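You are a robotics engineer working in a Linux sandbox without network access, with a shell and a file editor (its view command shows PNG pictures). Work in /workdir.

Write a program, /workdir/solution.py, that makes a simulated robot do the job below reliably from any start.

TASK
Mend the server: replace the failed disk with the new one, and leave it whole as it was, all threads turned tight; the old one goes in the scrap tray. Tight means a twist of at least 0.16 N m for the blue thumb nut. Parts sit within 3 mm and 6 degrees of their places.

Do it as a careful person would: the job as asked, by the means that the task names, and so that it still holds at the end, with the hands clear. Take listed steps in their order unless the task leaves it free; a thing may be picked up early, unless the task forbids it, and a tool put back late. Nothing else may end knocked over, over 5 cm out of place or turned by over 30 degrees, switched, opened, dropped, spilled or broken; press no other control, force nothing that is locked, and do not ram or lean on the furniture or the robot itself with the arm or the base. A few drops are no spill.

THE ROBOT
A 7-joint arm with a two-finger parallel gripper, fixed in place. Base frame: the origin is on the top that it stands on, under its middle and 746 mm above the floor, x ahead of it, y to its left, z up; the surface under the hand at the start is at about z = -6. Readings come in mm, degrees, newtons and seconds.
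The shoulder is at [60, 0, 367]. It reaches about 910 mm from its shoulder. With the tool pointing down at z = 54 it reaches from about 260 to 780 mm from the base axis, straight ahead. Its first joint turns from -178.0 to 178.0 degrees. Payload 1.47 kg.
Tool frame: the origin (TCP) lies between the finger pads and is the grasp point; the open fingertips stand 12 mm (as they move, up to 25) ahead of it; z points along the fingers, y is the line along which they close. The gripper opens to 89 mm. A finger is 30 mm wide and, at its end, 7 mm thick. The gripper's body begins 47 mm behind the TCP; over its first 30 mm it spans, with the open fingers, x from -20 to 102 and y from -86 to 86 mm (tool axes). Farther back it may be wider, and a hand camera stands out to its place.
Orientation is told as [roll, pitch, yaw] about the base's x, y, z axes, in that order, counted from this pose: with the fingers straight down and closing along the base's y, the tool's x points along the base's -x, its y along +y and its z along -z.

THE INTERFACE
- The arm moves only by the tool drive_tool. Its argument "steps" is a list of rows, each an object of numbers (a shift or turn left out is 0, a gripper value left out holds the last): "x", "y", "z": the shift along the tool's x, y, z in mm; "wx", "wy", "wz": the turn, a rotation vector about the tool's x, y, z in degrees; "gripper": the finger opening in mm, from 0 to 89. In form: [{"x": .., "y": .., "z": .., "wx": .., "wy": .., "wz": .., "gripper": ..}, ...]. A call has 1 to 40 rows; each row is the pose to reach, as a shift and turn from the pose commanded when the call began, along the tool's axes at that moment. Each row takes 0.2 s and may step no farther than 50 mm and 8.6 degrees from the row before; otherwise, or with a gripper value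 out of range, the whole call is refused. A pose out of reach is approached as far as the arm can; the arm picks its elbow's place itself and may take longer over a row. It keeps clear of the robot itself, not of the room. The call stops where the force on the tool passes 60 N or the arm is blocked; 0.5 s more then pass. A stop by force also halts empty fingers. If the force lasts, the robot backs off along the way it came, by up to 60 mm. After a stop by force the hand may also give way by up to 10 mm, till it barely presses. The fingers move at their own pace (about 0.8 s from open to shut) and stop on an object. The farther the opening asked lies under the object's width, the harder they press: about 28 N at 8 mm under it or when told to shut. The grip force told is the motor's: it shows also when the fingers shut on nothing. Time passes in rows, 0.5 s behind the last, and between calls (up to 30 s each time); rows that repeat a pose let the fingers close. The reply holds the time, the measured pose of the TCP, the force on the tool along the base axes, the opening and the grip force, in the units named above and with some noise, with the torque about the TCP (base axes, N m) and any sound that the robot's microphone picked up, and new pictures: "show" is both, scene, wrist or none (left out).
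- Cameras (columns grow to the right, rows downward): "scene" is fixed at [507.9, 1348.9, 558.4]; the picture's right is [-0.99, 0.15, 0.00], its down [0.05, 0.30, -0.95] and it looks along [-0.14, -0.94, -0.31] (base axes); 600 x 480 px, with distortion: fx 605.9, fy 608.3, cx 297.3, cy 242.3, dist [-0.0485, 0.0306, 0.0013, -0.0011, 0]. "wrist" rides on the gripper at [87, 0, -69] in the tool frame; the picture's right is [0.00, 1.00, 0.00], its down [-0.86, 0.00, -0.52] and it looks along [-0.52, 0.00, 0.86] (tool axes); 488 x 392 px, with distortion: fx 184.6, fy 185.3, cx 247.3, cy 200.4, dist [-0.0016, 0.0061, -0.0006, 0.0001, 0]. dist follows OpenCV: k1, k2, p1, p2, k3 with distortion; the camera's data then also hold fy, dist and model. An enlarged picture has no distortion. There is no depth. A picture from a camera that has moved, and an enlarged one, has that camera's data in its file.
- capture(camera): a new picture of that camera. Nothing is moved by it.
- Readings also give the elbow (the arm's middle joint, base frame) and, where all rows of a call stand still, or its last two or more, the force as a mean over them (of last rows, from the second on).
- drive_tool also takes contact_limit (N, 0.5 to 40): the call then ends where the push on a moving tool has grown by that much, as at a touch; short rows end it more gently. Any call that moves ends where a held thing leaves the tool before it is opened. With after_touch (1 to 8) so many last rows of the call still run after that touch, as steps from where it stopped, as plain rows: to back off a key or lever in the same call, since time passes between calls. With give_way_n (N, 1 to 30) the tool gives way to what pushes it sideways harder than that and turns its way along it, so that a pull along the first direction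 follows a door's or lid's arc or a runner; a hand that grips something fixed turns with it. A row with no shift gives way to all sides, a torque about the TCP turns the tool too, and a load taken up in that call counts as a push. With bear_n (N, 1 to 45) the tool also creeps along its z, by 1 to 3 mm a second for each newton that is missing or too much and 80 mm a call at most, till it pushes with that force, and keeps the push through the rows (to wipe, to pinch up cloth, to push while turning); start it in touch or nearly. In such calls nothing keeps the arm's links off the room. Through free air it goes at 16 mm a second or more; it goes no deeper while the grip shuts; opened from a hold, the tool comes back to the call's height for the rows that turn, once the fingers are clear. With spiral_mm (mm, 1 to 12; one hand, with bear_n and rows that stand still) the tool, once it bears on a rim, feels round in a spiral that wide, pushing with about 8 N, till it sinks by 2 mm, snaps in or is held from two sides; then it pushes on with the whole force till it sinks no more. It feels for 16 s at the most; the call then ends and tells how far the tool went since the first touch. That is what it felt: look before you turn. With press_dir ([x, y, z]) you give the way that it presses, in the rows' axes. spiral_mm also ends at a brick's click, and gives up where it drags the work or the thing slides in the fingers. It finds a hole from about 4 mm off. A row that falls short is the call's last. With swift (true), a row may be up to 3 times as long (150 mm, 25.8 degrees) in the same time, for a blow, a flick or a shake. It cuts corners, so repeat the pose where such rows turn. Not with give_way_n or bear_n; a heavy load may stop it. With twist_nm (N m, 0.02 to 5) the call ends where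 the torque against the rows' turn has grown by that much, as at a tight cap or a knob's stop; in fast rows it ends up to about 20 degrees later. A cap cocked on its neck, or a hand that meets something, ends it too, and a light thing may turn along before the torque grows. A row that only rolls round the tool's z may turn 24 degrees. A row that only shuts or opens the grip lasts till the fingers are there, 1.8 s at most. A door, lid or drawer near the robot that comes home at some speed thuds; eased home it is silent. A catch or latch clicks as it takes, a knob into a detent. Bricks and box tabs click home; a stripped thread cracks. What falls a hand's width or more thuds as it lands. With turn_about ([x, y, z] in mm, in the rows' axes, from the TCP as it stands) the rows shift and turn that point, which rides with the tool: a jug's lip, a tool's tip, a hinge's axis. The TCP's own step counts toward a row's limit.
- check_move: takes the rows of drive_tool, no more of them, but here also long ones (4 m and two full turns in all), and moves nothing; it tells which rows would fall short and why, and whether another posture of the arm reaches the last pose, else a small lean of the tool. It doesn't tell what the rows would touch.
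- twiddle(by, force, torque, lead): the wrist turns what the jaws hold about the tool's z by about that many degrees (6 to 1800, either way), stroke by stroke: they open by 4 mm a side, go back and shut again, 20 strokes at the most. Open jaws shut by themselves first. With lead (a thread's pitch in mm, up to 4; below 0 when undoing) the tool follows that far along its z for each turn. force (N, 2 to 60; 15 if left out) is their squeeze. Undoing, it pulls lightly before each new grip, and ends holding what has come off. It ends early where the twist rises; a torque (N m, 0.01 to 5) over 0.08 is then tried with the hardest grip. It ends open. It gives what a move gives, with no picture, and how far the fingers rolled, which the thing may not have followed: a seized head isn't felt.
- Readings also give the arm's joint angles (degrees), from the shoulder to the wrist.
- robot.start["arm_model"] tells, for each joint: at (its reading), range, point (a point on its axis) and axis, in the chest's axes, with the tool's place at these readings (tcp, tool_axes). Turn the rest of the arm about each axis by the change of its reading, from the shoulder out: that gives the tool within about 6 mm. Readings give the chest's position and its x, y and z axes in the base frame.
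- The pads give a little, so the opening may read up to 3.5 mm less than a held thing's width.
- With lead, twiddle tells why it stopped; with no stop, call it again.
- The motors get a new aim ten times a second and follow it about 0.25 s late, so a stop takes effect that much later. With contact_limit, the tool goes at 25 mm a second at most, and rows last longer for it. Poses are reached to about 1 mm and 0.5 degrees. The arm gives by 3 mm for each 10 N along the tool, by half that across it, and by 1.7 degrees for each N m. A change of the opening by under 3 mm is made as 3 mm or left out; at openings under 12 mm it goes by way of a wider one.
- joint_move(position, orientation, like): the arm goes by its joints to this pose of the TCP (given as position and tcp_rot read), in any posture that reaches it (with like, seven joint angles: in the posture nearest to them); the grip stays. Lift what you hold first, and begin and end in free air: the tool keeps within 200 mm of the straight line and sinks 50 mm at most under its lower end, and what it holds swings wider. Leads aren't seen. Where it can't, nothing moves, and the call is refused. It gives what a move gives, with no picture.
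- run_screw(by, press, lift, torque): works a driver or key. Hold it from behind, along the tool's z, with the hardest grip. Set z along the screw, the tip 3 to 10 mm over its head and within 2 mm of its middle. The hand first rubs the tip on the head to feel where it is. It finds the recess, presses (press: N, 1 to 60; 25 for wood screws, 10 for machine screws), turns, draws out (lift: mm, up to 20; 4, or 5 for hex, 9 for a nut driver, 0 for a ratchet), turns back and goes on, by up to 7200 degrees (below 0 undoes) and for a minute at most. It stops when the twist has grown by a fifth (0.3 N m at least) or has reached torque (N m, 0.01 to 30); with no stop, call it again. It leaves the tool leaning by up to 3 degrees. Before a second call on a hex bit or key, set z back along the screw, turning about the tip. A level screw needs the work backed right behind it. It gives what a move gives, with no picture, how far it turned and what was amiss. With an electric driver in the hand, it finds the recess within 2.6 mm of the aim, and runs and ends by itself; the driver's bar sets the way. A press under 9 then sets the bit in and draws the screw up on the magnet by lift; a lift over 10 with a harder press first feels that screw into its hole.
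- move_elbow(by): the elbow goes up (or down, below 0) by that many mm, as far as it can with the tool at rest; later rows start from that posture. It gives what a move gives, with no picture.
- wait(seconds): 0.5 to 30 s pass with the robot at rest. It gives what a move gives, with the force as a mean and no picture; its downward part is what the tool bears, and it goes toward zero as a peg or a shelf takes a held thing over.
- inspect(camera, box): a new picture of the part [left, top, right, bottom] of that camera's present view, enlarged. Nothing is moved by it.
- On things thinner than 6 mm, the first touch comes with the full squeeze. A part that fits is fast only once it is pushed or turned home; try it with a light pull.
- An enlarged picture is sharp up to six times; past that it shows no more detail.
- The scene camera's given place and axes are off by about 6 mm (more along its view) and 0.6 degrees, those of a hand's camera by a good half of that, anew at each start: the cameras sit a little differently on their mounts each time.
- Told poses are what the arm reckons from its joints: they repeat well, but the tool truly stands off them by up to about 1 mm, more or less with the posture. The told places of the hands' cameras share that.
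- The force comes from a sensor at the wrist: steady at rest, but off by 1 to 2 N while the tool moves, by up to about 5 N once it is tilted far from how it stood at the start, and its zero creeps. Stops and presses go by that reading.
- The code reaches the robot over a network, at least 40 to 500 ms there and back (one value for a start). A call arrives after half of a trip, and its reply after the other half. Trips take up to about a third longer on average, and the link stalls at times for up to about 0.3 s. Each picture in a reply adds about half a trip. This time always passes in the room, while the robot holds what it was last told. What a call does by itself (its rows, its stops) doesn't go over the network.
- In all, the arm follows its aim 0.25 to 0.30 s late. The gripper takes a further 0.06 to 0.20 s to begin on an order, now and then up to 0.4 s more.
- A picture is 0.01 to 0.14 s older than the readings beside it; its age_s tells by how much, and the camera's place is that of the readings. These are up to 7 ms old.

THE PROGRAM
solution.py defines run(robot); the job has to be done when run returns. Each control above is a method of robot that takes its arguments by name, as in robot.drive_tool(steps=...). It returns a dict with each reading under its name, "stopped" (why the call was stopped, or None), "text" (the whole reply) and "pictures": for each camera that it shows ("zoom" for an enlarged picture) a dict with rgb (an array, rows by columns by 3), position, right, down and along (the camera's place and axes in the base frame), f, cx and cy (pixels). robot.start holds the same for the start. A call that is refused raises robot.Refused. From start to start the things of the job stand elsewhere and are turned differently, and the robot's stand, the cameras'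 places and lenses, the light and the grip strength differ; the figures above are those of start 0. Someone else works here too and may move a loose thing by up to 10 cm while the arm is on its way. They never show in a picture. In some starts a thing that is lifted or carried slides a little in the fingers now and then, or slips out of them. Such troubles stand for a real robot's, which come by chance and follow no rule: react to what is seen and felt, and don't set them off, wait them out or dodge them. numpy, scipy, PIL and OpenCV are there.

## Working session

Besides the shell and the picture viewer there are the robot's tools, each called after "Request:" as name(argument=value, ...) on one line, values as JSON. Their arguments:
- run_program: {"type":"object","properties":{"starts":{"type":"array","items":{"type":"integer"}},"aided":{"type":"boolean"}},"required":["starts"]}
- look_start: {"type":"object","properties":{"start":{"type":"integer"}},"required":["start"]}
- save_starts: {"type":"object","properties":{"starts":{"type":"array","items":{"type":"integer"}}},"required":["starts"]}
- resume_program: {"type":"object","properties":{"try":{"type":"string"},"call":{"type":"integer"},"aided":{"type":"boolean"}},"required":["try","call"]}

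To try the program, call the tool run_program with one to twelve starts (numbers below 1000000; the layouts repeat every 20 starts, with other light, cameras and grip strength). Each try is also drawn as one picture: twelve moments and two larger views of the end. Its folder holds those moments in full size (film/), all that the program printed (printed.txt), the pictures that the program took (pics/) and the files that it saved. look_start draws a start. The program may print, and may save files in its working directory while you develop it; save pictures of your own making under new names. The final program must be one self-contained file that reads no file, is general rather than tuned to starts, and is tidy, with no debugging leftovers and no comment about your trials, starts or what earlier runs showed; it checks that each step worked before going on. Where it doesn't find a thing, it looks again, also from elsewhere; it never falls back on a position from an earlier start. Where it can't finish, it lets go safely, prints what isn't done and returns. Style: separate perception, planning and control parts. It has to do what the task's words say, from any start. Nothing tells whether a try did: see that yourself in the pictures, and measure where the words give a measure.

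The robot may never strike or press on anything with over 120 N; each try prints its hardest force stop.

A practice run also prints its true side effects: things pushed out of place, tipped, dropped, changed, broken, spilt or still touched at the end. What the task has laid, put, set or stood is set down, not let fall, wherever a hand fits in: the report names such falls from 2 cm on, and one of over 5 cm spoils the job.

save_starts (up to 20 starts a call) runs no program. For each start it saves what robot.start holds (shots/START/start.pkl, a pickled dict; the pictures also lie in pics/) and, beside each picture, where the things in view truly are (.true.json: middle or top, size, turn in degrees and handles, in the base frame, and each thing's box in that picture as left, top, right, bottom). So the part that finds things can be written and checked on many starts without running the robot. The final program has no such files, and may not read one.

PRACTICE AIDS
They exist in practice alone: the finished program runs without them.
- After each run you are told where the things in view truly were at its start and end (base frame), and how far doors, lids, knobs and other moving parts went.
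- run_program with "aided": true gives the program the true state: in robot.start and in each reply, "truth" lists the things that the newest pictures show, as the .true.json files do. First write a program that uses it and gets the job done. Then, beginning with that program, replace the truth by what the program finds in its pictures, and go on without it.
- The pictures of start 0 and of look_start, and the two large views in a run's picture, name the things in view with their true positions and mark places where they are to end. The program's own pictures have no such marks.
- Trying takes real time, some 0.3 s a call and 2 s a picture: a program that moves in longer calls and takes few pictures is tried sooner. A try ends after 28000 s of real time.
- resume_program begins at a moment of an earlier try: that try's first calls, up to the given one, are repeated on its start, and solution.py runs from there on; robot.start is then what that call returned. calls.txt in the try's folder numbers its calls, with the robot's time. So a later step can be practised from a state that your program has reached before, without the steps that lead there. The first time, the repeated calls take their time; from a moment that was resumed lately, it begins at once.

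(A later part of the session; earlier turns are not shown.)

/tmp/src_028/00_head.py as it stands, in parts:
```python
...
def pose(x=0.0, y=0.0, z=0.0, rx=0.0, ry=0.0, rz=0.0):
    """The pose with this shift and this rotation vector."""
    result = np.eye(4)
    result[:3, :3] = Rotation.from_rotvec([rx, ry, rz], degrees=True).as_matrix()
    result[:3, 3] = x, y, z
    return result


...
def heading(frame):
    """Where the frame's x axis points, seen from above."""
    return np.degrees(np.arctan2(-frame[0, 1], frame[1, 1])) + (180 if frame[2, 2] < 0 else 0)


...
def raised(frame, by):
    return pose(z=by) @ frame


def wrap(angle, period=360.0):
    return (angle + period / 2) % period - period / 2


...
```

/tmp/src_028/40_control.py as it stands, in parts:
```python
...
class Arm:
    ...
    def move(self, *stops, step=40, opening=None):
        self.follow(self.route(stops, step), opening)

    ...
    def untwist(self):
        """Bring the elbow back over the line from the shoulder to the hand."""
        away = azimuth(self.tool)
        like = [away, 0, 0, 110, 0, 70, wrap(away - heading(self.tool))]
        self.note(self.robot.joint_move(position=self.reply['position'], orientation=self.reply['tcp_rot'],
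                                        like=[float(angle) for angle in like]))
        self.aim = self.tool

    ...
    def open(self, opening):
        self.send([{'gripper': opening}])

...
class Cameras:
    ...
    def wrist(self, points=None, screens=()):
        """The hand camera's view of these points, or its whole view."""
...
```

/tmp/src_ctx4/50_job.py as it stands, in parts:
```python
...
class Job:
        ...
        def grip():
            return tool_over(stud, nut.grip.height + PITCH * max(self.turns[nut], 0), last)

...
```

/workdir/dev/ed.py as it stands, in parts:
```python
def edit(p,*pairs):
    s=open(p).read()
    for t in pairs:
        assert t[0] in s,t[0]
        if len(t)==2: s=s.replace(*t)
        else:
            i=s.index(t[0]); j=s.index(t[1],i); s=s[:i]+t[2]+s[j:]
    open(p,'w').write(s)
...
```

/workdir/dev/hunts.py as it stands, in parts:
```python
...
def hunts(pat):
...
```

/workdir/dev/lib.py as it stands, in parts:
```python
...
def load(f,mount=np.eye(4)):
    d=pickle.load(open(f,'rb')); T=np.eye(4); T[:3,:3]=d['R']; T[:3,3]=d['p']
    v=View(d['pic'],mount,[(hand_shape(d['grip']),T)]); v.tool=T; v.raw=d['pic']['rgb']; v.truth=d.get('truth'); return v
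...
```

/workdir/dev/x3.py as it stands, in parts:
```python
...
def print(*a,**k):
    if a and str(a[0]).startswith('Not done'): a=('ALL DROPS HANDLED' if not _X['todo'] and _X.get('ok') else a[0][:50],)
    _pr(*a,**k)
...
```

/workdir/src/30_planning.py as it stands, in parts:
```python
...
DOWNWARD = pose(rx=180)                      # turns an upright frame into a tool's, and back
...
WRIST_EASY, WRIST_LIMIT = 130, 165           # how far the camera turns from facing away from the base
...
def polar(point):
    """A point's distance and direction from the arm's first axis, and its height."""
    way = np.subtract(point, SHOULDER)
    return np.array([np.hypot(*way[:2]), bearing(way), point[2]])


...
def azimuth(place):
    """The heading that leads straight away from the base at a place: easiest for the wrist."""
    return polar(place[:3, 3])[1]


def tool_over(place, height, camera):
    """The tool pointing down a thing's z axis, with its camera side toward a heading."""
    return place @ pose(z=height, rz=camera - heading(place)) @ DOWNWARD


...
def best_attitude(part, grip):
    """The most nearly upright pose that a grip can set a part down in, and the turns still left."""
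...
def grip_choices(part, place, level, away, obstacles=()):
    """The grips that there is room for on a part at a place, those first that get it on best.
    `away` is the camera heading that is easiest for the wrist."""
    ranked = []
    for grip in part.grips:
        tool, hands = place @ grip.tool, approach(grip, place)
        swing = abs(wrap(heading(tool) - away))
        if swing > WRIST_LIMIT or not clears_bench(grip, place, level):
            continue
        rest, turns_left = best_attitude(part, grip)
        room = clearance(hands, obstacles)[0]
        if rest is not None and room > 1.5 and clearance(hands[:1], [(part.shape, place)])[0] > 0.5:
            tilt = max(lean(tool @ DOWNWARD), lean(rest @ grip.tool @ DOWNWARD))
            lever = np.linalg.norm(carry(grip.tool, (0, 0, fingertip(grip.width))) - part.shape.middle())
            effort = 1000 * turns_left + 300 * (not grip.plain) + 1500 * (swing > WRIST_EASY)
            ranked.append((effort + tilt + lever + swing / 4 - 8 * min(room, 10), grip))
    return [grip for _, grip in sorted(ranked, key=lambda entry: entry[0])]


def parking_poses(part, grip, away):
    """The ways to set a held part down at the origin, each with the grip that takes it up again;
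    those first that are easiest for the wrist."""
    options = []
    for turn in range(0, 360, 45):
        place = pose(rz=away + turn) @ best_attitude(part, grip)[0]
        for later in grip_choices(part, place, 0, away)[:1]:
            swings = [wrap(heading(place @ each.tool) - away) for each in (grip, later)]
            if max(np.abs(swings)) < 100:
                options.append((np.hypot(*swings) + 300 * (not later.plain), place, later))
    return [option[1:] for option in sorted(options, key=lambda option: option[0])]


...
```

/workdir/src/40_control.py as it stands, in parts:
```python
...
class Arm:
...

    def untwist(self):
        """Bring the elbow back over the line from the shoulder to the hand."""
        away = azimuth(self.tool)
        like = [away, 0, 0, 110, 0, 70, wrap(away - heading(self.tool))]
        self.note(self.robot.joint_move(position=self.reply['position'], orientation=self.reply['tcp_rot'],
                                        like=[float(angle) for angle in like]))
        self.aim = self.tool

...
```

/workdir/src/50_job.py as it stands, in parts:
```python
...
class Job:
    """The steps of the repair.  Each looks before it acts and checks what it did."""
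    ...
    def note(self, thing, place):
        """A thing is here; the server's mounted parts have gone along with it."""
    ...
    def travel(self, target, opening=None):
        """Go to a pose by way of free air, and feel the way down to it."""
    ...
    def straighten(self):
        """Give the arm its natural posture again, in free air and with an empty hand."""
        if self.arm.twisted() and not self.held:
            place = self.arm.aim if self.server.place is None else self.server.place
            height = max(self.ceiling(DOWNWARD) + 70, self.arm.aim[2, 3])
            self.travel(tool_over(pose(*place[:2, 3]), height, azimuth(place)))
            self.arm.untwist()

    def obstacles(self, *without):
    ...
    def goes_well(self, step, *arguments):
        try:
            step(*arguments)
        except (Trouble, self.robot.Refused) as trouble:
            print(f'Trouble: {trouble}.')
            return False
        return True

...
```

```bash
cd /workdir; cat src/20_perception.py
```

```text
# ======================================================================================
# Perception: pictures in, poses out
# ======================================================================================

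# Middle hue, how far the hue may be off, and least saturation.
COLOURS = {'blue': (213, 26, 0.3), 'yellow': (50, 18, 0.5), 'red': (-2, 24, 0.36),
           'green': (135, 50, 0.14), 'deep green': (130, 35, 0.32)}

# How far a thing may be from where it is expected: shifts and turns in its own axes.
RESTING = (6, 6, 0.3, 0.1, 0.1, 6)
LOOSE = (6, 6, 5, 3, 3, 6)
TUMBLED = (3, 3, 3, 1, 1, 1)
UNKNOWN = (9, 9, 9, 9, 9, 9)
ON_STUD = (0.3, 0.3, 3, 0.3, 0.3, 0.1)
GRIPPED = (2, 0.5, 2, 0.3, 2, 0.5)
GRIPPED_ROUND = (1, 0.5, 0.7, 0.3, 1, 0.1)

LIKELY = 0.45                                # the support of a fit that is worth a closer look
CONFIRMED = 0.62                             # the least support that is believed from several sides
FOUND = 0.68                                 # the same from one side
PLAIN = 0.88                                 # the support that leaves no doubt

Fit = namedtuple('Fit', 'pose support')      # support: share of the edges that were found
Match = namedtuple('Match', 'points normals pixels weights scale')


def colour_mask(rgb, colour):
    """Which of these pixels have the named colour."""
    if colour.startswith('not '):
        return ~colour_mask(rgb, colour[4:])
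    hsv = cv2.cvtColor(np.asarray(rgb, np.float32).reshape(1, -1, 3) / 255, cv2.COLOR_RGB2HSV)
    hue, saturation, value = np.moveaxis(hsv.reshape(np.shape(rgb)), -1, 0)
    if colour in ('grey', 'black'):
        return ((saturation < 0.38) | (value < 0.1)) & ((value < 0.33) | (colour == 'grey'))
    middle, spread, least = COLOURS[colour]
    return (abs(wrap(hue - middle)) < spread) & (saturation > least) & (value > 0.07)


class View:
    """A picture with its camera; `screens` are the (shape, pose) of what may be in the way."""

    def __init__(self, picture, mount=np.eye(4), screens=()):
        self.rgb = cv2.GaussianBlur(np.asarray(picture['rgb'], np.float32), (0, 0), 0.9)
        self.focal = picture['f']
        self.centre = np.array([picture['cx'], picture['cy']]) - 0.5
        self.told = pose(*picture['position'])
        axes = np.array([picture['right'], picture['down'], picture['along']]).T
        self.told[:3, :3] = Rotation.from_matrix(axes).as_matrix()
        self.camera = self.told @ mount
        self.screens = list(screens)

    def pixels(self, local):
        """Where points given in the camera's frame show."""
        return self.centre + self.focal * local[..., :2] / np.maximum(local[..., 2:], 1.0)

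    def project(self, points):
        return self.pixels(carry(inverse(self.camera), points))

    def on_level(self, pixels, z):
        """The points at this height that show at these pixels."""
        flat = (np.atleast_2d(pixels) - self.centre) / self.focal
        rays = np.c_[flat, np.ones(len(flat))] @ self.camera[:3, :3].T
        eye = self.camera[:3, 3]
        return eye + rays * (z - eye[2]) / np.minimum(rays[:, 2:], -1e-3)

    def holds(self, pixels):
        return ((pixels > 2) & (pixels < np.array(self.rgb.shape[1::-1]) - 3)).all(-1)

    def sample(self, pixels, image=None):
        """The picture's values (or those of an image like it) at a table of pixels."""
        pixels = np.asarray(pixels, np.float32)
        border = cv2.BORDER_REPLICATE if image is None else cv2.BORDER_CONSTANT
        return cv2.remap(self.rgb if image is None else image, pixels, None, cv2.INTER_LINEAR,
                         borderMode=border)

    def shows(self, shape, place, points):
        """Which points of a shape are in the picture and not hidden."""
        eye, world = self.camera[:3, 3], carry(place, points)
        seen = self.holds(self.project(world)) & ~shape.hides(points, carry(inverse(place), eye), -0.15)
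        lifted = world + 3 * unit(eye - world)       # clear of whatever the thing lies on
        for other, where in self.screens:
            if other is not shape:
                back = inverse(where)
                seen &= ~other.hides(carry(back, lifted), carry(back, eye), 0.8)
        return seen

    def grain(self, blur):
        """The way that edges run at each pixel, as cosine and sine of twice their angle."""
        across, down = (cv2.Sobel(self.rgb, -1, *order) / (8 * (self.rgb.mean(2, keepdims=True) + 40))
                        for order in ((1, 0), (0, 1)))
        power = (across ** 2 + down ** 2).sum(2, keepdims=True)
        field = np.dstack([(across ** 2 - down ** 2).sum(2), (2 * across * down).sum(2)])
        field = cv2.GaussianBlur(field / (power + 0.03 ** 2), (0, 0), blur) * max(1.0, blur / 1.5)
        return field / np.maximum(1, np.linalg.norm(field, axis=2, keepdims=True))

    def visible_edges(self, shape, place):
        edges = shape.edges_from(carry(inverse(place), self.camera[:3, 3]))
        return edges[self.shows(shape, place, edges[:, :3])]

    def trace(self, edges, place):
        """Pixels, inward normals and pixels per mm of a shape's edges."""
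        frame = inverse(self.camera) @ place
        local = carry(frame, edges[:, :3])
        pixels = self.pixels(local)
        along = unit(self.pixels(carry(frame, edges[:, :3] + 0.1 * edges[:, 3:6])) - pixels)
        inward = self.pixels(carry(frame, edges[:, :3] + 0.1 * edges[:, 6:9])) - pixels
        normals = along[:, ::-1] * (1, -1)
        normals[(normals * inward).sum(1) < 0] *= -1
        return pixels, normals, self.focal / np.maximum(local[:, 2], 1.0)


def match_edges(view, edges, place, reach):
    """For each edge point, the likeliest edge in the picture within about `reach` mm across it."""
    pixels, normals, scale = view.trace(edges, place)
    span = np.maximum(reach * scale, 1.5)
    steps = np.arange(-int(span.max()) - 3, int(span.max()) + 4)
    line = pixels[:, None] + steps[:, None] * normals[:, None]
    aside = (normals[:, ::-1] * (1, -1))[:, None]
    profile = np.mean([view.sample(line + k * aside) for k in (-1.5, 0, 1.5)], axis=0)
    slope = np.gradient(profile, axis=1) / (profile.mean((1, 2), keepdims=True) + 40)
    change = edges[:, None, 9:]
    strength = np.where(change.any(2), (slope * change).sum(2), np.linalg.norm(slope, axis=2)).clip(0)
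    left, middle, right = strength[:, :-2], strength[:, 1:-1], strength[:, 2:]
    at = steps[1:-1] + (0.5 * (right - left) / np.maximum(2 * middle - left - right, 1e-9)).clip(-1, 1)
    sharp = np.linalg.norm(slope - cv2.blur(slope, (13, 1)), axis=2)[:, 1:-1] > 0.012    # unlike a shadow's
    clear = ((middle >= left) & (middle > right) & (middle > 0.018) & sharp) * middle / (middle + 0.05)
    merit = clear * (1 - (at / (1.3 * span[:, None])) ** 2).clip(0)
    best = np.arange(len(edges)), merit.argmax(1)
    weights = clear[best] * (merit[best] > 0)
    return Match(edges[:, :3], normals, pixels + at[best][:, None] * normals, weights, scale)


def misfit(view, match, frame):
    """How far (mm) each edge lies from its match, with the shape at `frame` before the camera."""
    return ((view.pixels(carry(frame, match.points)) - match.pixels) * match.normals).sum(1) / match.scale


def worth(pixels, scale):
    """How much each edge point counts: those that crowd on one spot of a picture share it."""
    cells = pixels // (3 * np.median(scale)) @ (1, 1e4)
    _, which, crowd = np.unique(cells, return_inverse=True, return_counts=True)
    return 1 / crowd[which]


def refine(views, shape, guess, slack, reach=2.5):
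    """Fit a shape's edges to pictures.  `slack` tells how far the guess may be off, for the
    three shifts and three turns in the shape's own axes."""
    def errors(place):
        return np.concatenate([misfit(view, match, inverse(view.camera) @ place) for view, match in matches])

    place, stiffness = guess, np.diag(1 / np.square([*slack[:5], slack[5] if shape.period else 0.01]))
    for width in (reach, reach, 0.6 * reach, 1.0, 0.7, 0.6):
        visible = [(view, view.visible_edges(shape, place)) for view in views]
        matches = [(view, match_edges(view, edges, place, width)) for view, edges in visible if len(edges) >= 12]
        if not matches:
            return Fit(guess, 0.0)
        clearness = np.concatenate([match.weights for _, match in matches])
        width = max(width, 1.2 / np.median(matches[0][1].scale))
        for _ in range(3):
            error = errors(place)
            slopes = np.array([errors(place @ step) - error for step in NUDGES]).T / NUDGE
            weights = clearness / (1 + (error / (0.4 * width)) ** 2) * 1500 / len(error)
            pull = slopes.T @ (weights * error) + stiffness @ offset(guess, place)
            place = place @ pose(*-np.linalg.solve(slopes.T * weights @ slopes + stiffness, pull))
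    found = (clearness > 0) & (abs(errors(place)) < 0.8 * width)
    return Fit(place, np.average(found, weights=np.concatenate([worth(m.pixels, m.scale) for _, m in matches])))


NUDGE = 0.01
NUDGES = [pose(*step) for step in NUDGE * np.eye(6)]


def colour_share(view, shape, place):
    """The share of a shape's visible spots that have their colour."""
    hits = []
    for colour, points in shape.spots:
        points = points[view.shows(shape, place, points)]
        if len(points):
            hits.extend(colour_mask(view.sample(view.project(carry(place, points))[None]), colour)[0])
    return np.mean(hits) if hits else 1.0


def search(view, shape, guess, radius, turn, count=6):
    """The likeliest poses of a shape within this distance and turn of a guess, at its height."""
    low, high = shape.bounds()
    scale = view.focal / np.linalg.norm(carry(guess, (0, 0, high[2])) - view.camera[:3, 3])
    step = max(min(radius / 12, 2.0), 1.2 / scale)
    grain = view.grain(0.7 * step * scale)
    masks = {colour: colour_mask(view.rgb, colour).astype(np.float32) for colour, _ in shape.spots}
    turn = min(turn, shape.period / 2)
    angles = np.linspace(-turn, turn, 1 + 2 * int(np.radians(turn) * max(high[:2]) / (1.5 * step) + 0.5))
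    tiles = int(np.ceil(radius / 40))
    centres = (2 * np.arange(tiles) + 1 - tiles) * radius / tiles
    fine = np.arange(-radius / tiles, radius / tiles, step)
    shifts = np.array([(x, y, 0) for x, y in product(fine, fine)])
    moved = (shifts @ view.camera[:3, :3])[:, None].astype(np.float32)
    ranked = []
    for x, y, angle in product(centres, centres, angles):
        place = pose(*guess[:3, 3] + (x, y, 0), rz=angle) @ pose(*-guess[:3, 3]) @ guess
        frame = inverse(view.camera) @ place
        tint = sum(view.sample(view.pixels(carry(frame, points) + moved), masks[colour]).mean(1)
                   for colour, points in shape.spots) / max(len(shape.spots), 1)
        if tiles > 1 and shape.spots and tint.max() < 0.2:
            continue
        eye = inverse(frame)[:3, 3]
        edges = shape.edges_from(eye)
        edges = edges[~shape.hides(edges[:, :3], eye, -0.15)]
        edges = edges[np.linspace(0, len(edges) - 1, min(len(edges), 110)).astype(int)]
        normals = view.trace(edges, place)[1]
        doubled = np.c_[normals[:, 0] ** 2 - normals[:, 1] ** 2, 2 * normals[:, 0] * normals[:, 1]]
        met = view.sample(view.pixels(carry(frame, edges[:, :3]).astype(np.float32) + moved), grain)
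        score = met.reshape(len(shifts), -1) @ doubled.ravel() / len(edges) + 0.4 * tint
        ranked += [(score[k], pose(*shifts[k]) @ place) for k in np.argsort(-score)[:12]]
    chosen = []
    for _, place in sorted(ranked, key=lambda entry: -entry[0]):
        if all(np.linalg.norm(carry(place, low) - carry(other, low)) > 2.5 * step for other in chosen):
            chosen.append(place)
            if len(chosen) == count:
                break
    return chosen


def best_of(fits):
    return max(fits, key=lambda fit: fit.support)


def unless_beaten(fit, rivals, by):
    return best_of([fit] + [rival for rival in rivals if rival.support > fit.support + by])


def locate(view, shape, guess, slack, radius=8, turn=6):
    """The best fit of a shape near a guess.  The wider the search, the more its colour counts."""
    def fitted(start):
        place, support = refine([view], shape, start, slack)
        return Fit(place, support * min(1.0, (0.4 if radius > 12 else 0.8) + colour_share(view, shape, place)))

    fit = best_of(map(fitted, [guess] + (search(view, shape, guess, radius, turn) if radius else [])))
    return unless_beaten(fit, [fitted(fit.pose @ alias) for alias in shape.aliases], by=0.04)


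def locate_among(view, shape, guesses, slack, radius, turn):
    """The best fit near any of the guesses; one that lies askew to them has to be clearly better."""
    fit = best_of(locate(view, shape, guess, slack, radius, turn) for guess in guesses)
    return fit if fit.support >= PLAIN else unless_beaten(fit, [locate(view, shape, fit.pose, LOOSE)], by=0.1)


def likeness(view, shape, places, blur):
    """How well a picture, blurred by so many mm, shows a shape at each of many poses."""
    def spread(points):
        """Rays and pixels of points at each pose, and whether they face the camera."""
        local = turns @ points.T.astype(np.float32) + shifts
        rays = local[:, :2] / np.maximum(local[:, 2:], 1)
        pixels = rays.transpose(0, 2, 1) * np.float32(view.focal) + view.centre.astype(np.float32)
        return rays, pixels, np.array([~shape.hides(points, middle + 400 * way, -0.15) for way in ways])[nearest]

    frames, middle = (inverse(view.camera) @ places).astype(np.float32), shape.middle()
    turns, shifts = frames[:, :3, :3], frames[:, :3, 3:]
    ways = unit(np.array([way for way in product((-3, -1, 0, 1, 3), repeat=3) if 3 in np.abs(way)]))
    nearest = (np.einsum('nij,ni->nj', turns, turns @ middle + shifts[..., 0]) @ ways.T).argmin(1)
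    sigma = max(0.7 * blur * view.focal / np.median(abs(shifts[:, 2])), 0.5)

    count = int(min(len(shape.edges), 60 + 300 / blur ** 2))
    edges = shape.edges[np.linspace(0, len(shape.edges) - 1, count).astype(int)].astype(np.float32)
    rays, pixels, facing = spread(edges[:, :3])
    along = turns @ edges[:, 3:6].T
    across, down = (along[:, :2] - rays * along[:, 2:]).transpose(1, 0, 2)
    length = np.hypot(across, down) + 1e-6
    grain = view.sample(pixels, view.grain(sigma))
    met = (grain[..., 0] * (down ** 2 - across ** 2) - grain[..., 1] * 2 * across * down) / length
    shares = edges[:, 3:6] ** 2
    weights = facing * (shares @ (1 / (shares.mean(0) + 0.05)))      # edges along x, y and z count alike
    score = (met * weights).sum(1) / ((length * weights).sum(1) + count / 2)

    hits, spots = 0, 1
    for colour, points in shape.spots:
        _, pixels, facing = spread(points)
        mask = cv2.GaussianBlur(colour_mask(view.rgb, colour).astype(np.float32), (0, 0), sigma)
        hits, spots = hits + (view.sample(pixels, mask) * facing).sum(1), spots + facing.sum(1)
    return score + 0.4 * hits / spots


def sift(views, shape, places, count=20):
    """The likeliest few poses, found by thinning out many and shaking the rest ever more finely."""
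    def scores(places, blur):
        seen = np.any([view.shows(Shape(), np.eye(4), (places @ middle)[:, :3, 3]) for view in views], axis=0)
        return seen * np.concatenate([sum(likeness(view, shape, some, blur) for view in views)
                                      for some in np.array_split(places, len(places) // 30000 + 1)])

    random, middle, brood = np.random.default_rng(0), pose(*shape.middle()), 12
    score = scores(places, 7)
    for blur, keep in zip(np.geomspace(7, 1, 14), np.geomspace(4800, 120, 14).astype(int)):
        steps = random.normal(0, 0.6 * blur, (keep * brood, 6)) * random.integers(0, 2, (keep * brood, 6))
        steps[::brood] = 0
        places = places[np.argsort(-score)[:keep]].repeat(brood, 0) @ middle @ poses(steps) @ inverse(middle)
        score = scores(places, blur).reshape(keep, brood)
        places, score = places[brood * np.arange(keep) + score.argmax(1)], score.max(1)
    chosen, corners = [], shape.bounds()
    for place in places[np.argsort(-score)]:
        if all(abs(carry(place, corners) - carry(other, corners)).max() > 6 for other in chosen):
            chosen.append(place)
    return chosen[:count]


def locate_anywhere(views, shape, guess, places):
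    """The best fit of a shape to several pictures, out of a guess and a great many other poses."""
    def weighed(start):
        place = refine(views, shape, start, UNKNOWN, 4).pose
        traces = [view.trace(np.vstack([shape.edges[0], view.visible_edges(shape, place)]), place) for view in views]
        counts = [worth(pixels, scale).sum() for pixels, _, scale in traces]
        supports = [refine([view], shape, place, TUMBLED, 1.5).support * min(1, 0.5 + colour_share(view, shape, place))
                    for view in views]
        support = np.average(supports, weights=counts) * min(1, np.mean(counts) / (0.18 * len(shape.edges)))
        return (support - 0.45) * np.sqrt(sum(counts)), Fit(place, support)

    def best(starts):
        return max(map(weighed, starts), key=lambda entry: entry[0])[1]

    place = best([guess] + sift(views, shape, places)).pose
    return best([place] + [place @ alias for alias in shape.aliases])


def calibrate(views, shape, places):
    """How the hand camera truly sits on its mount, from views of one thing that stood still.
    Gives the correction, the thing's pose and the misfit that is left (mm)."""
    matches = [match_edges(view, view.visible_edges(shape, place), place, 0.6)
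               for view, place in zip(views, places)]

    def errors(change):
        mount, place = pose(*change[:6]), places[-1] @ pose(*change[6:])
        return np.concatenate([misfit(view, match, inverse(view.told @ mount) @ place) * np.sqrt(match.weights)
                               for view, match in zip(views, matches)] + [change[:3] / 8, change[3:6]])

    best = least_squares(errors, np.zeros(12))
    return pose(*best.x[:6]), places[-1] @ pose(*best.x[6:]), np.std(best.fun)


def spot_server(view):
    """Poses of the server that pairs of blue nuts over a green mat suggest, likeliest first."""
    count, _, stats, centres = cv2.connectedComponentsWithStats(colour_mask(view.rgb, 'blue').astype(np.uint8))
    eye, height = view.camera[:3, 3], NUT_SEAT + 10
    blobs = []
    for k in range(1, count):
        point = view.on_level(centres[k], height)[0]
        size = np.sqrt(stats[k, cv2.CC_STAT_AREA]) * ((point - eye) @ view.camera[:3, 2]) / view.focal
        if 9 < size < 36:
            blobs.append((point, size))
    around = np.array([(x, y, 0) for x in range(-200, 201, 40) for y in (-100, -70, 70, 100)])
    ranked = []
    for (one, size), (other, other_size) in combinations(blobs, 2):
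        apart = abs(np.linalg.norm(one - other) - (STUDS[1] - STUDS[0]))
        place = pose(*(one + other)[:2] / 2, rz=bearing(one - other))
        if apart < 35 and 300 < np.hypot(*place[:2, 3]) < 760:
            green = colour_mask(view.sample(view.project(carry(place, around))[None]), 'green').mean()
            if green > 0.25:
                ranked.append((apart / 20 + abs(size - other_size) / 8 - 3 * green, place))
    return [place for _, place in sorted(ranked, key=lambda entry: entry[0])]


def locate_hood(view, server):
    """The hood of a roughly known server, while neither its height nor the camera is sure."""
    shape, slack = hood_shape(), (9, 9, 9, 1, 1, 4)
    fit = best_of(locate(view, shape, server @ pose(z=HOOD_SEAT + rise), slack, 16, 5) for rise in range(-20, 21, 8))
    return locate(view, shape, fit.pose, slack)


def locate_held(view, shape, guess, tool):
    """The fit of a shape between the fingers, where it may have slid or swivelled."""
    slack = GRIPPED if shape.period else GRIPPED_ROUND
    fit = refine([view], shape, guess, slack)
    if fit.support >= PLAIN:
        return fit
    pivot = tool @ pose(z=15)
    slid = [pivot @ pose(x, 0, z, ry=turn) @ inverse(pivot) @ guess
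            for x, z, turn in product((-5, 0, 5), (-3, 0, 3, 6, 9), (-10, -5, 0, 5, 10))]
    best = best_of(refine([view], shape, start, GRIPPED) for start in slid + [guess @ alias for alias in shape.aliases])
    return refine([view], shape, best.pose, GRIPPED) if best.support > fit.support + 0.05 else fit


def clutter(view, points):
    """Which of these points of a plain top are unlike the rest in colour or brightness."""
    rgb = view.sample(view.project(points)[None])[0] + 10
    seen = view.shows(Shape(), np.eye(4), points)
    ratio = np.log(rgb / np.median(rgb[seen] if seen.any() else rgb, axis=0))
    return seen & ((abs(ratio.mean(1)) > 0.8) | (np.ptp(ratio, axis=1) > 0.35))


def failed_slots(view, server):
    """The slots whose disk has a red cap."""
    shares = [colour_share(view, disk_shape('red'), server @ pose(x, 0, DISK_SEAT)) for x in SLOTS]
    return [x for x, share in zip(SLOTS, shares) if share > max(0.3, 0.6 * max(shares))]
```

```bash
cd /workdir; cat dev/dr.py; cat dev/x4.py; cat dev/debug.py; cat dev/build.sh; cat dev/sum.py
```

```text
import re,sys
# dr.py run name: sequence of poses/actions of a part
L=open(f'/workdir/runs/{sys.argv[1]}/log.txt').read().split('\n'); name=sys.argv[2]; last=None; out=[]; on=False
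def nums(s): return [round(float(x)) for x in s.split()]
for n,l in enumerate(L):
    if 'FORCED' in l: on=name in l
    if not on: continue
    m=re.search(r'locate_(among|anywhere) v(\d+) .*'+name+r'.* sup ([\d.]+) at \[(.*?)\]',l)
    if m and float(m[3])>.62: last=f'v{m[2]}{nums(m[4])}'
    m=re.search(r'-> \[(.*?)\] F \[(.*?)\]',l)
    if m:
        at=nums(m[1])
        if 'bear_n' in l: out.append(f"{n} {last} DRAG {prev}->{at[:3]} F{nums(m[2].replace(',',''))}{' STOP' if 'STOP' in l else ''}")
        prev=at
    if '> grasp' in l: out.append(f'{n} {last} GRASP {l.split("grasp")[1][:6]} {prev}')
    if '> let_go' in l: out[-1]+=f' PUT {prev}'
    if '!!' in l and '!!' not in L[n-1] and 'FORCED' not in l: out.append(f'{n} {last} '+l[12:70])
a=int(sys.argv[4]) if len(sys.argv)>4 else 0
print('==',*sys.argv[1:3],len(out)); print('\n'.join(out[a:a+int(sys.argv[3])]).replace(', ',' '))

# ---- experiment: parts let fall in awkward places
_X=dict(rng=None,done=set())
_park=Job.park
def _park2(j,*a):
    if _X['rng'] is None: _X['rng']=np.random.default_rng(int(abs(j.robot.start['pictures']['scene']['position'][0])*10))
    p,u=j.held,_X['rng'].uniform
    if p in _X['done'] or p not in j.nuts+[j.fan,j.bar]: return _park(j,*a)
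    _X['done'].add(p)
    if p is j.nuts[0]:
        spot=j.free_spot(); j.travel(j.tool_for(raised(spot,u(60,150)))@pose(ry=u(-10,30)))
    else:
        x,y=(u(-70,70),u(-45,45)) if p in j.nuts else (u(-50,50),np.sign(u(-1,1))*u(78,92))
        j.travel(j.overhead(j.tool_for(j.server.place@pose(x,y,rz=-heading(j.grip.tool)))))
    w=j.arm.opening; j.arm.open(w+16); j.arm.open(max(w-12,0))
    raise Trouble('FORCED '+p.name)
Job.park=_park2
_steps=Job.steps
Job.steps=lambda j:_steps(j)[:7]
def _attempt(self,step,*a):
    self.in_work=None
    for _ in range(2):
        self.goes_well(self.straighten)
        if self.goes_well(step,*a): return True
        if not any(self.goes_well(self.recover) for _ in range(3)):
            print('GIVEN UP',a[0].name); self.goes_well(self.withdraw); return not self.held and not self.over_server(a[0])
    return False
Job.attempt=_attempt


# ---------------------------------------------------------------- dev only
import pickle as _pk, time as _tm, traceback as _tb
np.set_printoptions(suppress=True, precision=2, linewidth=200)
_G = dict(job=None, n=0, depth=0, rec=[])
def _log(*a):
    j=_G['job']; t=j.arm.reply['time_s'] if j else 0
    with open('log.txt','a') as f: print(f'{t:7.1f}',*a,file=f)
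def _rel(p):
    j=_G['job']; c=j.server.place if j and j.server.place is not None else np.eye(4)
    q=inverse(c)@p; return np.r_[q[:3,3].round(1),wrap(heading(q)).round(1),lean(q).round(1)]
def _wrap(cls,name,after=None,before=None):
    f=getattr(cls,name)
    def g(self,*a,**k):
        if before: before(self,*a,**k)
        try: r=f(self,*a,**k)
        except Exception as e:
            if after: after(self,repr(e),*a,**k)
            raise
        if after: after(self,r,*a,**k)
        return r
    setattr(cls,name,g)
def _sent(s,r,rows,**k):
    q=s.reply; _log('    send',len(rows),{a:round(float(b),1) for a,b in rows[-1].items() if abs(b)>.3},k or '','->',_rel(s.tool),'F',q['force'],'Tz',q['torque'][2],'g',q['grip_width'],'j',*[round(a) for a in q['joint angles']],(q['stopped'] or '').replace('stopped in row','STOP').replace('the force on the tool changed by as much as was asked','touch').replace('the torque grew by the amount asked','twist').split(';')[0][:70],q.get('heard',''))
_wrap(Arm,'send',_sent)
_wrap(Arm,'wiggle',lambda s,r,*a:(_sent(s,r,[{'WIGGLE':1}]),_log('   ',r or '',s.reply['text'].split('chest axes')[-1][60:300].replace('\n','|'))))
_wrap(Arm,'untwist',lambda s,r,*a:_sent(s,r,[{'UNTWIST':1}]))
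_wrap(Job,'__init__',lambda s,r,*a:_G.update(job=s))
for _n in [n for n in vars(Job) if not n.startswith('_') and n not in('things','level','seat_of','note_server','view_of','camera_for','ceiling','tool_for','steps','attempt','travel','roll_back','vantage_points','landmark','parts','holds','blocks','goes_well','note','ground','over_server','is_seated','height_over','turns_undone','resting_places','sight','sink','straighten','sight_mounted','obstacles','looks_of','look_down_on','haunts','overhead','stays','free_spot','choose_grip','gets_to')]:
    _wrap(Job,_n,lambda s,r,*a,_n=_n,**k:_log(' !!',_n,r) if isinstance(r,str) else None,lambda s,*a,_n=_n,**k:_log(' >',_n,*[x.name for x in a if isinstance(x,Thing)]))
def _gd(g): return f"w{g.width} {'plain' if g.plain else 'OTHER'} at {g.tool[:3,3].round()} z {g.tool[:3,2].round(2)} x {g.tool[:3,0].round(2)}"
_wrap(Job,'choose_grip',lambda s,r,p,*a:_log('  GRIP',p.name,r if not isinstance(r,Grip) else _gd(r),_rel(p.place)))
_wrap(Job,'free_spot',lambda s,r,*a:_log('  SPOT',s.held.name,r if isinstance(r,str) else _rel(r)))
def _reach(self,*stops):
    t=self.robot.check_move(steps=self.rows(self.route(stops,200))); _log('check',t['text'][:200].replace('\n','|')); return 'every row is in reach' in t['text']
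_reach0=Arm.reaches; Arm.reaches=_reach
def _enl(self,camera,box):
    r=self.robot.inspect(camera=camera,box=[int(e) for e in box]); p=r['pictures']['zoom']; _G['n']+=1; _G['truth']=r.get('truth')
    cv2.imwrite(f"v{_G['n']:03d}.png",p['rgb'][:,:,::-1]); p=dict(p); p['n']=_G['n']; return p
Cameras.enlarge=_enl
def _vi(s,r,picture,*a,**k): s.meta={a:b for a,b in picture.items() if a!='rgb'}
_wrap(View,'__init__',_vi)
def _name(shape):
    j=_G['job']
    for t in [j.server,j.mat,j.tray,j.hood,j.fan,j.bar,j.old,j.new]+j.nuts+j.good:
        if t.shape is shape: return t.name
    return 'hood' if shape.aliases else 'stud'
def _fitlog(fn):
    f=globals()[fn]
    def g(view,*a,**k):
        _G['depth']+=1; t=_tm.time()
        try: r=f(view,*a,**k)
        finally: _G['depth']-=1
        if fn=='locate_anywhere':
            nm=_name(a[0]); _log('   ',fn,f"v{view[0].meta['n']:03d}",nm,'sup %.2f'%r.support,'at',_rel(r.pose@pose(*a[0].middle())),'%.1fs'%(_tm.time()-t))
            with open('hunts.pkl','ab') as o: _pk.dump(dict(name=nm,scatter=_G['scatter'],pose=r.pose,support=r.support,truth=_G.get('truth'),server=_G['job'].server.place,places={t.name:t.place for t in _G['job'].things()+[_G['job'].mat]},
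                views=[dict(meta=v.meta,camera=v.camera,screens=[(s.solids,p) for s,p in v.screens if s is not a[0]]) for v in view]),o)
        elif not _G['depth']:
            nm=_name(a[0]) if isinstance(a[0],Shape) else 'hood'; rest=a[1:] if isinstance(a[0],Shape) else a
            _log('   ',fn,f"v{view.meta['n']:03d}",nm,'sup %.2f'%r.support,'at',_rel(r.pose),'d',offset(rest[0][0] if isinstance(rest[0],list) else rest[0],r.pose),'%.1fs'%(_tm.time()-t))
            rec=dict(fn=fn,meta=view.meta,camera=view.camera,name=nm,args=rest,kw=k,pose=r.pose,support=r.support,server=_G['job'].server.place,held=getattr(_G['job'].held,'name',None),truth=_G.get('truth'),
                screens=[(s.solids,p) for s,p in view.screens if s is not a[0]])
            with open('fits.pkl','ab') as o: _pk.dump(rec,o)
        return r
    globals()[fn]=g
for _n in ('locate','locate_hood','locate_held','locate_among','locate_anywhere'):
    if _n in globals(): _fitlog(_n)
_sc=scatter
def scatter(shape,*a,**k):
    _G['scatter']=(a,k); return _sc(shape,*a,**k)
_cal=calibrate
def calibrate(*a):
    r=_cal(*a); _log('calibrate',offset(np.eye(4),r[0]),offset(np.eye(4),upright(r[1])),lean(r[1]),r[2]); return r
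_run=run
def run(robot):
    try: _run(robot)
    except Exception: _log(_tb.format_exc()); print(_tb.format_exc()[-600:])
    _log('end'); print('t',_G['job'].arm.reply['time_s'])
#!/bin/bash
# build.sh [final] ; extra dev files may follow "dev"
cd /workdir
if [ "$1" = final ]; then cat src/*.py > solution.py; else cat src/*.py dev/debug.py "${@:2}" > solution.py; fi
python3 -c "import solution" && wc -l solution.py
import sys,re,glob
for run in sorted(glob.glob(f'runs/{sys.argv[1]}*'),key=lambda r:int(r.split('start')[1])):
    L=open(run+'/log.txt').read().split('\n'); tq=[];on=False;weak=[];wig=[];tr=[];part='';snd=[];slide=[]
    for i,l in enumerate(L):
        m=re.search(r'> (?:grasp|pick_up) (.*)',l)
        if m: part=m.group(1)[:6]
        if '> tighten' in l: on=True; tq.append([])
        elif on and 'send' in l:
            if "'gripper': 33" in l or 'send 1 ' not in l: on=False
            elif 'wz' in l: tq[-1].append(round(100*float(re.search(r"Tz (\S+)",l).group(1))))
        m=re.search(r'locate\w* v(\d+) (.*) sup (\S+)',l)
        if m and float(m.group(3))<0.78: weak.append(f'v{int(m.group(1))}:{m.group(2)[:6]}={m.group(3)}')
        if 'locate_held' in l:
            d=[float(x) for x in re.search(r' d \[(.*)\]',l).group(1).split()]
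            if max(map(abs,d))>2.5: slide.append(f"v{int(m.group(1))}:{part}{[round(x) for x in d]}".replace(' ',''))
        if 'WIGGLE' in l: wig.append(part)
        if '!!' in l and '!!' not in L[i-1]: tr.append(f"L{i+1} {l.split()[0]}s {l.split('!!')[1][:100]} ({part})")
        if 'send' in l and re.search('thud|crack|pop|snap|click',l): snd.append(re.search('thud|crack|pop|snap|click',l).group(0)+':'+part[:3])
    print('==',run[5:],'untwist',sum('UNTWIST' in l for l in L),'wig',*wig,'| snd',*snd)
    print('   tq',*[f'{len(t)}:{t[-3:]}'.replace(' ','') for t in tq],'| weak',*weak[:14],'| slide' if slide else '',*slide)
    for t in tr[:8]: print('   ',t)
```

```bash
cd /workdir; python3 dev/dr.py 029_start1 clamp 30 | cut -c1-220; echo; python3 dev/dr.py 029_start6 fan 30 | cut -c1-220
```

```text
== 029_start1 clamp 7
746 v131[0 -84 -1 0 1] DRAG [1 -82 36 90 150]->[-16 -83 36] F[-1 -3 5]
786 v132[1 -84 2 0 3] DRAG [-1 -82 36 90 150]->[-16 -82 36] F[-1 -3 5]
826 v133[-6 -84 2 0 3] DRAG [-7 -82 36 90 150]->[-24 -83 36] F[-1 -3 6]
844 v136[-3 -83 -1 0 1] GRASP  clamp [-66 -83 26 0 120] PUT [188 -261 18 45 120]
869 v139[231 -216 -8 45 0] find Trouble('the arm fell short of its aim')
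880 v139[231 -216 -8 45 0] find Trouble('the arm fell short of its aim')
889 v139[231 -216 -8 45 0] find Trouble('the arm fell short of its aim')

== 029_start6 fan 7
898 v155[-4 -87 -1 180 0] DRAG [-3 -103 37 -90 180]->[-94 -104 37] F[1 -1 6]
915 v158[-95 -87 -1 178 0] GRASP  fan d [-162 -84 28 -2 135] PUT [125 193 22 0 135]
940 v161[192 193 -6 180 0] find Trouble('the arm fell short of its aim')
951 v161[192 193 -6 180 0] find Trouble('the arm fell short of its aim')
960 v161[192 193 -6 180 0] find Trouble('the arm fell short of its aim')
965 v161[192 193 -6 180 0] withdraw Trouble('the arm fell short of its aim')
984 v161[192 193 -6 180 0] GRASP  clamp [0 1 147 0 180]
```

```bash
cd /workdir; sed -n 846,872p runs/029_start1/log.txt | cut -c1-230; echo; sed -n 922,942p runs/029_start6/log.txt | cut -c1-230
```

```text
 1204.6     send 1 {'gripper': 12.0}  -> [-65.1 -82.8  25.6  -0.5 120.1] F [1.0, 1.8, 2.7] Tz -0.28 g 24.0 j -70 45 30 153 -144 84 169  
 1204.6  > lift
 1206.0     send 4 {'x': 8.7, 'z': -5.0} {'contact_limit': 10} -> [-65.5 -82.5  35.9  -0.4 120.2] F [1.6, 1.6, 0.7] Tz -0.26 g 24.0 j -70 43 31 154 -143 82 169  
 1208.1     send 7 {'x': 27.3, 'y': 0.4, 'z': -15.6} {'contact_limit': 10} -> [-65.4 -82.9  67.5  -0.4 120.3] F [1.4, 1.2, 0.7] Tz -0.22 g 24.0 j -74 35 36 158 -140 77 167  
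 1208.1  > check_hold
 1208.1     locate_held v137 clamp bar sup 0.97 at [ -3.  -83.2  40.5  -0.7   0.5] d [-0.24 -0.39 -0.15  0.07  0.11 -0.51] 0.1s
 1208.1  > park
 1208.1   SPOT clamp bar [ 231.  -216.9   -8.    45.     0.5]
 1210.8     send 7 {'x': 128.1, 'y': 1.7, 'z': -73.0}  -> [-63.4 -83.1 214.7  -0.5 120.2] F [1.6, 1.3, 0.9] Tz -0.25 g 24.0 j -80 -16 45 164 -123 33 160  
 1216.1     send 14 {'x': 123.9, 'y': 177.0, 'z': 221.5, 'wx': 39.8, 'wz': -22.2}  -> [ 189.6 -260.6  211.7   45.3  120.3] F [0.3, 0.5, 1.3] Tz -0.09 g 24.0 j 44 -64 -126 90 -153 -29 77  
 1222.7     send 30 {'x': -129.3, 'y': -0.4, 'z': 74.0} {'contact_limit': 8} -> [ 187.2 -260.8   62.3   45.3  120.3] F [0.1, 0.7, 1.5] Tz -0.07 g 24.0 j 47 -85 -132 81 -151 -26 59  
 1222.7  > check_hold
 1222.7     locate_held v138 clamp bar sup 0.91 at [ 231.1 -215.7   35.    45.1    0.7] d [ 0.1   0.02 -0.51  0.03 -0.33  0.02] 0.0s
 1225.1     send 8 {'x': -33.9, 'z': 19.5, 'wy': -0.3} {'contact_limit': 5} -> [ 187.1 -261.    23.4   45.3  120.3] F [0.0, 0.7, 1.5] Tz -0.08 g 24.0 j 48 -91 -133 75 -151 -27 56  
 1227.2     send 10 {'x': -13.0, 'z': 7.5} {'contact_limit': 4} -> [ 187.9 -261.4   17.5   45.3  119.9] F [-0.1, 0.7, 3.0] Tz -0.09 g 24.0 j 49 -92 -133 74 -151 -27 55 STOP 8: touch 
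 1227.2  > let_go
 1228.4     send 1 {'gripper': 34.0}  -> [ 186.9 -260.9   17.6   45.3  120.4] F [-0.1, 0.7, 2.2] Tz -0.07 g 33.5 j 49 -92 -134 74 -151 -27 55  
 1230.2     send 6 {'z': -25.0} {'contact_limit': 8} -> [ 172.3 -276.7   30.2   45.3  120.4] F [0.0, 0.5, 2.0] Tz -0.06 g 33.5 j 45 -89 -134 79 -151 -27 54  
 1231.4     send 3 {'x': 8.7, 'z': -29.9}  -> [ 157.  -291.1   53.    45.2  120.4] F [0.3, 0.5, 2.3] Tz -0.07 g 33.5 j 41 -84 -134 84 -150 -27 54  
 1231.4     locate_among v139 clamp bar sup 1.00 at [ 231.2 -216.1   -7.8   45.     0.5] d [ 0.72  0.47  0.13 -0.   -0.05  0.04] 0.3s
 1231.4  > reach_for clamp bar
 1231.4  > find clamp bar
 1233.8     send 7 {'x': 141.3, 'z': -80.3}  -> [ 160.  -290.2  215.6   45.2  120.5] F [0.2, 0.7, 2.0] Tz -0.1 g 33.5 j 38 -60 -129 96 -146 -31 68  
 1236.5     send 15 {'x': 52.5, 'y': -0.9, 'z': 92.4, 'wx': -23.7, 'wy': -57.1, 'wz': 41.0}  -> [ 208.8 -244.   214.4   16.1  159.4] F [0.3, 0.5, 1.3] Tz -0.03 g 36.5 j 99 -49 -176 61 -174 -50 158  
 1236.5  !! find Trouble('the arm fell short of its aim')
 1236.5  !! reach_for Trouble('the arm fell short of its aim')
 1236.5  !! pick_up Trouble('the arm fell short of its aim')

 1345.0     locate_held v159 fan deck sup 0.99 at [-95.6 -86.4  39.8 178.4   0.2] d [-0.34 -0.58  0.13  0.02  0.3   0.21] 0.1s
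 1345.0  > park
 1345.0   SPOT fan deck [192.3 192.3  -5.6 180.    0. ]
 1348.0     send 7 {'x': 104.6, 'z': -104.6}  -> [-162.1  -84.   217.    -1.8  134.9] F [-0.8, -0.1, -1.1] Tz 0.02 g 24.1 j 2 -43 -56 176 34 3 -89  
 1352.3     send 18 {'x': 196.9, 'y': -286.1, 'z': 196.9, 'wx': 1.2, 'wy': -0.3, 'wz': -1.2}  -> [125.1 192.7 216.9  -0.3 135.2] F [-0.5, -0.2, -1.0] Tz 0.02 g 24.1 j 145 -37 -115 132 61 -44 -64  
 1359.0     send 30 {'x': -104.8, 'z': 105.9} {'contact_limit': 8} -> [125.  193.3  68.9  -0.2 135.2] F [-0.7, 0.0, -0.7] Tz 0.01 g 24.1 j 153 -64 -130 128 34 -58 -54  
 1359.0  > check_hold
 1359.0     locate_held v160 fan deck sup 0.98 at [191.9 192.6  38.8 179.8   0.3] d [-0.1  -0.04 -0.2  -0.01  0.01 -0.01] 0.1s
 1361.8     send 8 {'x': -28.0, 'z': 28.2} {'contact_limit': 5} -> [124.4 192.9  28.6  -0.2 135.2] F [-0.6, -0.3, -1.0] Tz 0.04 g 24.1 j 155 -71 -133 124 28 -60 -53  
 1364.0     send 10 {'x': -10.5, 'z': 10.7} {'contact_limit': 4} -> [125.2 193.4  22.4  -0.2 135. ] F [-0.7, -0.1, 0.3] Tz 0.01 g 24.1 j 155 -72 -134 123 27 -61 -53 STOP 7: touch 
 1364.0  > let_go
 1365.3     send 1 {'gripper': 34.0}  -> [125.1 193.2  22.1  -0.2 135.4] F [-0.4, 0.0, 0.1] Tz 0.02 g 33.7 j 155 -72 -134 123 28 -60 -53  
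 1367.2     send 6 {'z': -25.0} {'contact_limit': 8} -> [107.  193.   40.6  -0.2 135.4] F [-0.3, 0.1, -0.1] Tz 0.0 g 33.7 j 153 -69 -132 128 29 -62 -53  
 1368.6     send 3 {'x': 7.1, 'z': -32.1}  -> [ 89.7 192.8  67.7  -0.2 135.4] F [-0.6, 0.1, -0.1] Tz -0.01 g 33.7 j 151 -65 -129 134 31 -64 -52  
 1368.6     locate_among v161 fan deck sup 0.98 at [192.  192.8  -6.5 179.8   0.1] d [ 0.29 -0.46 -0.86  0.   -0.05 -0.17] 0.3s
 1368.6  > reach_for fan deck
 1368.6  > find fan deck
 1371.4     send 7 {'x': 105.3, 'z': -105.3}  -> [ 90.6 192.6 217.4  -0.2 135.4] F [-0.4, 0.0, -0.2] Tz 0.01 g 33.7 j 139 -37 -109 140 59 -48 -61  
 1373.7     send 8 {'x': 72.2, 'y': 0.4, 'z': 72.2, 'wy': -45.0}  -> [171.8 191.8 215.5   0.1 171.8] F [-0.2, -0.2, -0.3] Tz 0.03 g 59.6 j 175 -80 -90 34 92 -91 -153  
 1373.7  !! find Trouble('the arm fell short of its aim')
 1373.7  !! reach_for Trouble('the arm fell short of its aim')
```

```bash
cd /workdir; cat dev/ed.py; cp -r src /tmp/src_ctx7
cat > /tmp/e1.py <<'EOF'
exec(open('/workdir/dev/ed.py').read())
edit(L,("300 * (not grip.plain) + 1500 * (swing > WRIST_EASY)","300 * (not grip.plain) + 600 * (swing > WRIST_EASY)"),
("                options.append((np.hypot(*swings) + 300 * (not later.plain), place, later))",
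"""                effort = 1000 * best_attitude(part, later)[1] + 300 * (not later.plain) + np.hypot(*swings)
                options.append((effort, place, later))"""),
("those first that are easiest for the wrist.","those first that get it on best and are easiest for the wrist."))
edit(C,('''    def untwist(self):
        """Bring the elbow back over the line from the shoulder to the hand."""
        away = azimuth(self.tool)
        like = [away, 0, 0, 110, 0, 70, wrap(away - heading(self.tool))]
        self.note(self.robot.joint_move(position=self.reply['position'], orientation=self.reply['tcp_rot'],
                                        like=[float(angle) for angle in like]))
''','''    def untwist(self, point):
        """Point straight down at a point, with the elbow over the line from the shoulder to the hand."""
        away = float(polar(point)[1])
        self.note(self.robot.joint_move(position=point.tolist(), orientation=[0, 0, wrap(away + 180)],
                                        like=[away, 0, 0, 110, 0, 70, 0]))
'''))
edit(J,('''            self.travel(tool_over(pose(*place[:2, 3]), height, azimuth(place)))
            self.arm.untwist()
''','''            tool = tool_over(pose(*place[:2, 3]), height, azimuth(place))
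            self.arm.move(raised(self.arm.aim, height - self.arm.aim[2, 3]))
            self.goes_well(self.travel, tool)
            self.arm.untwist(tool[:3, 3])
'''))
EOF
python3 /tmp/e1.py
cat > dev/x5.py <<'EOF'

# ---- experiment: twisted postures
def _twist(j):
    s=j.server.place
    def T(x,y,z,h,t): return s@pose(x,y,z,rz=h)@pose(ry=-t)@DOWNWARD
    seq=[T(-162,-84,217,-2,45),T(125,193,217,0,45)] if s[1,3]>-250 else [T(-63,-83,215,0,60),T(189,-260,212,45,60)]
    for t in seq: j.goes_well(j.travel,t); print(j.arm.reply['joint angles'],j.arm.reply['elbow'])
    j.goes_well(j.straighten); print(j.arm.reply['text'][:500])
    j.goes_well(j.straighten); print(j.arm.reply['joint angles'],j.arm.reply['elbow'])
_steps=Job.steps
Job.steps=lambda j:_steps(j)[:2]+[('twist',_twist,j)]
EOF
dev/build.sh dev dev/x5.py; grep -m3 -n "calibrate\|> survey" runs/029_start6/log.txt; python3 - <<'EOF'
import pickle
for s in (1,6):
    r=pickle.load(open(f'/workdir/runs/029_start{s}/hunts.pkl','rb')); print(r['server'][:3,3])
EOF
```

```text
def edit(p,*pairs):
    s=open(p).read()
    for t in pairs:
        assert t[0] in s,t[0]
        if len(t)==2: s=s.replace(*t)
        else:
            i=s.index(t[0]); j=s.index(t[1],i); s=s[:i]+t[2]+s[j:]
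    open(p,'w').write(s)
H,S,P,L,C,J=['/workdir/src/'+n+'.py' for n in ('00_head','10_shapes','20_perception','30_planning','40_control','50_job')]
2118 solution.py
5:    7.7  > calibrate_on
14:   32.0 calibrate [-0.81  2.05  5.73  0.23 -0.17  0.04] [ 491.4  -102.96   87.      0.      0.      2.94] 0.3346097646620035 0.14718996037303742
17:   38.4  > survey
[ 3.99611178e+02 -3.39197645e+02  2.75415569e-01]
[ 491.75133486 -103.0905411     3.25408364]
```

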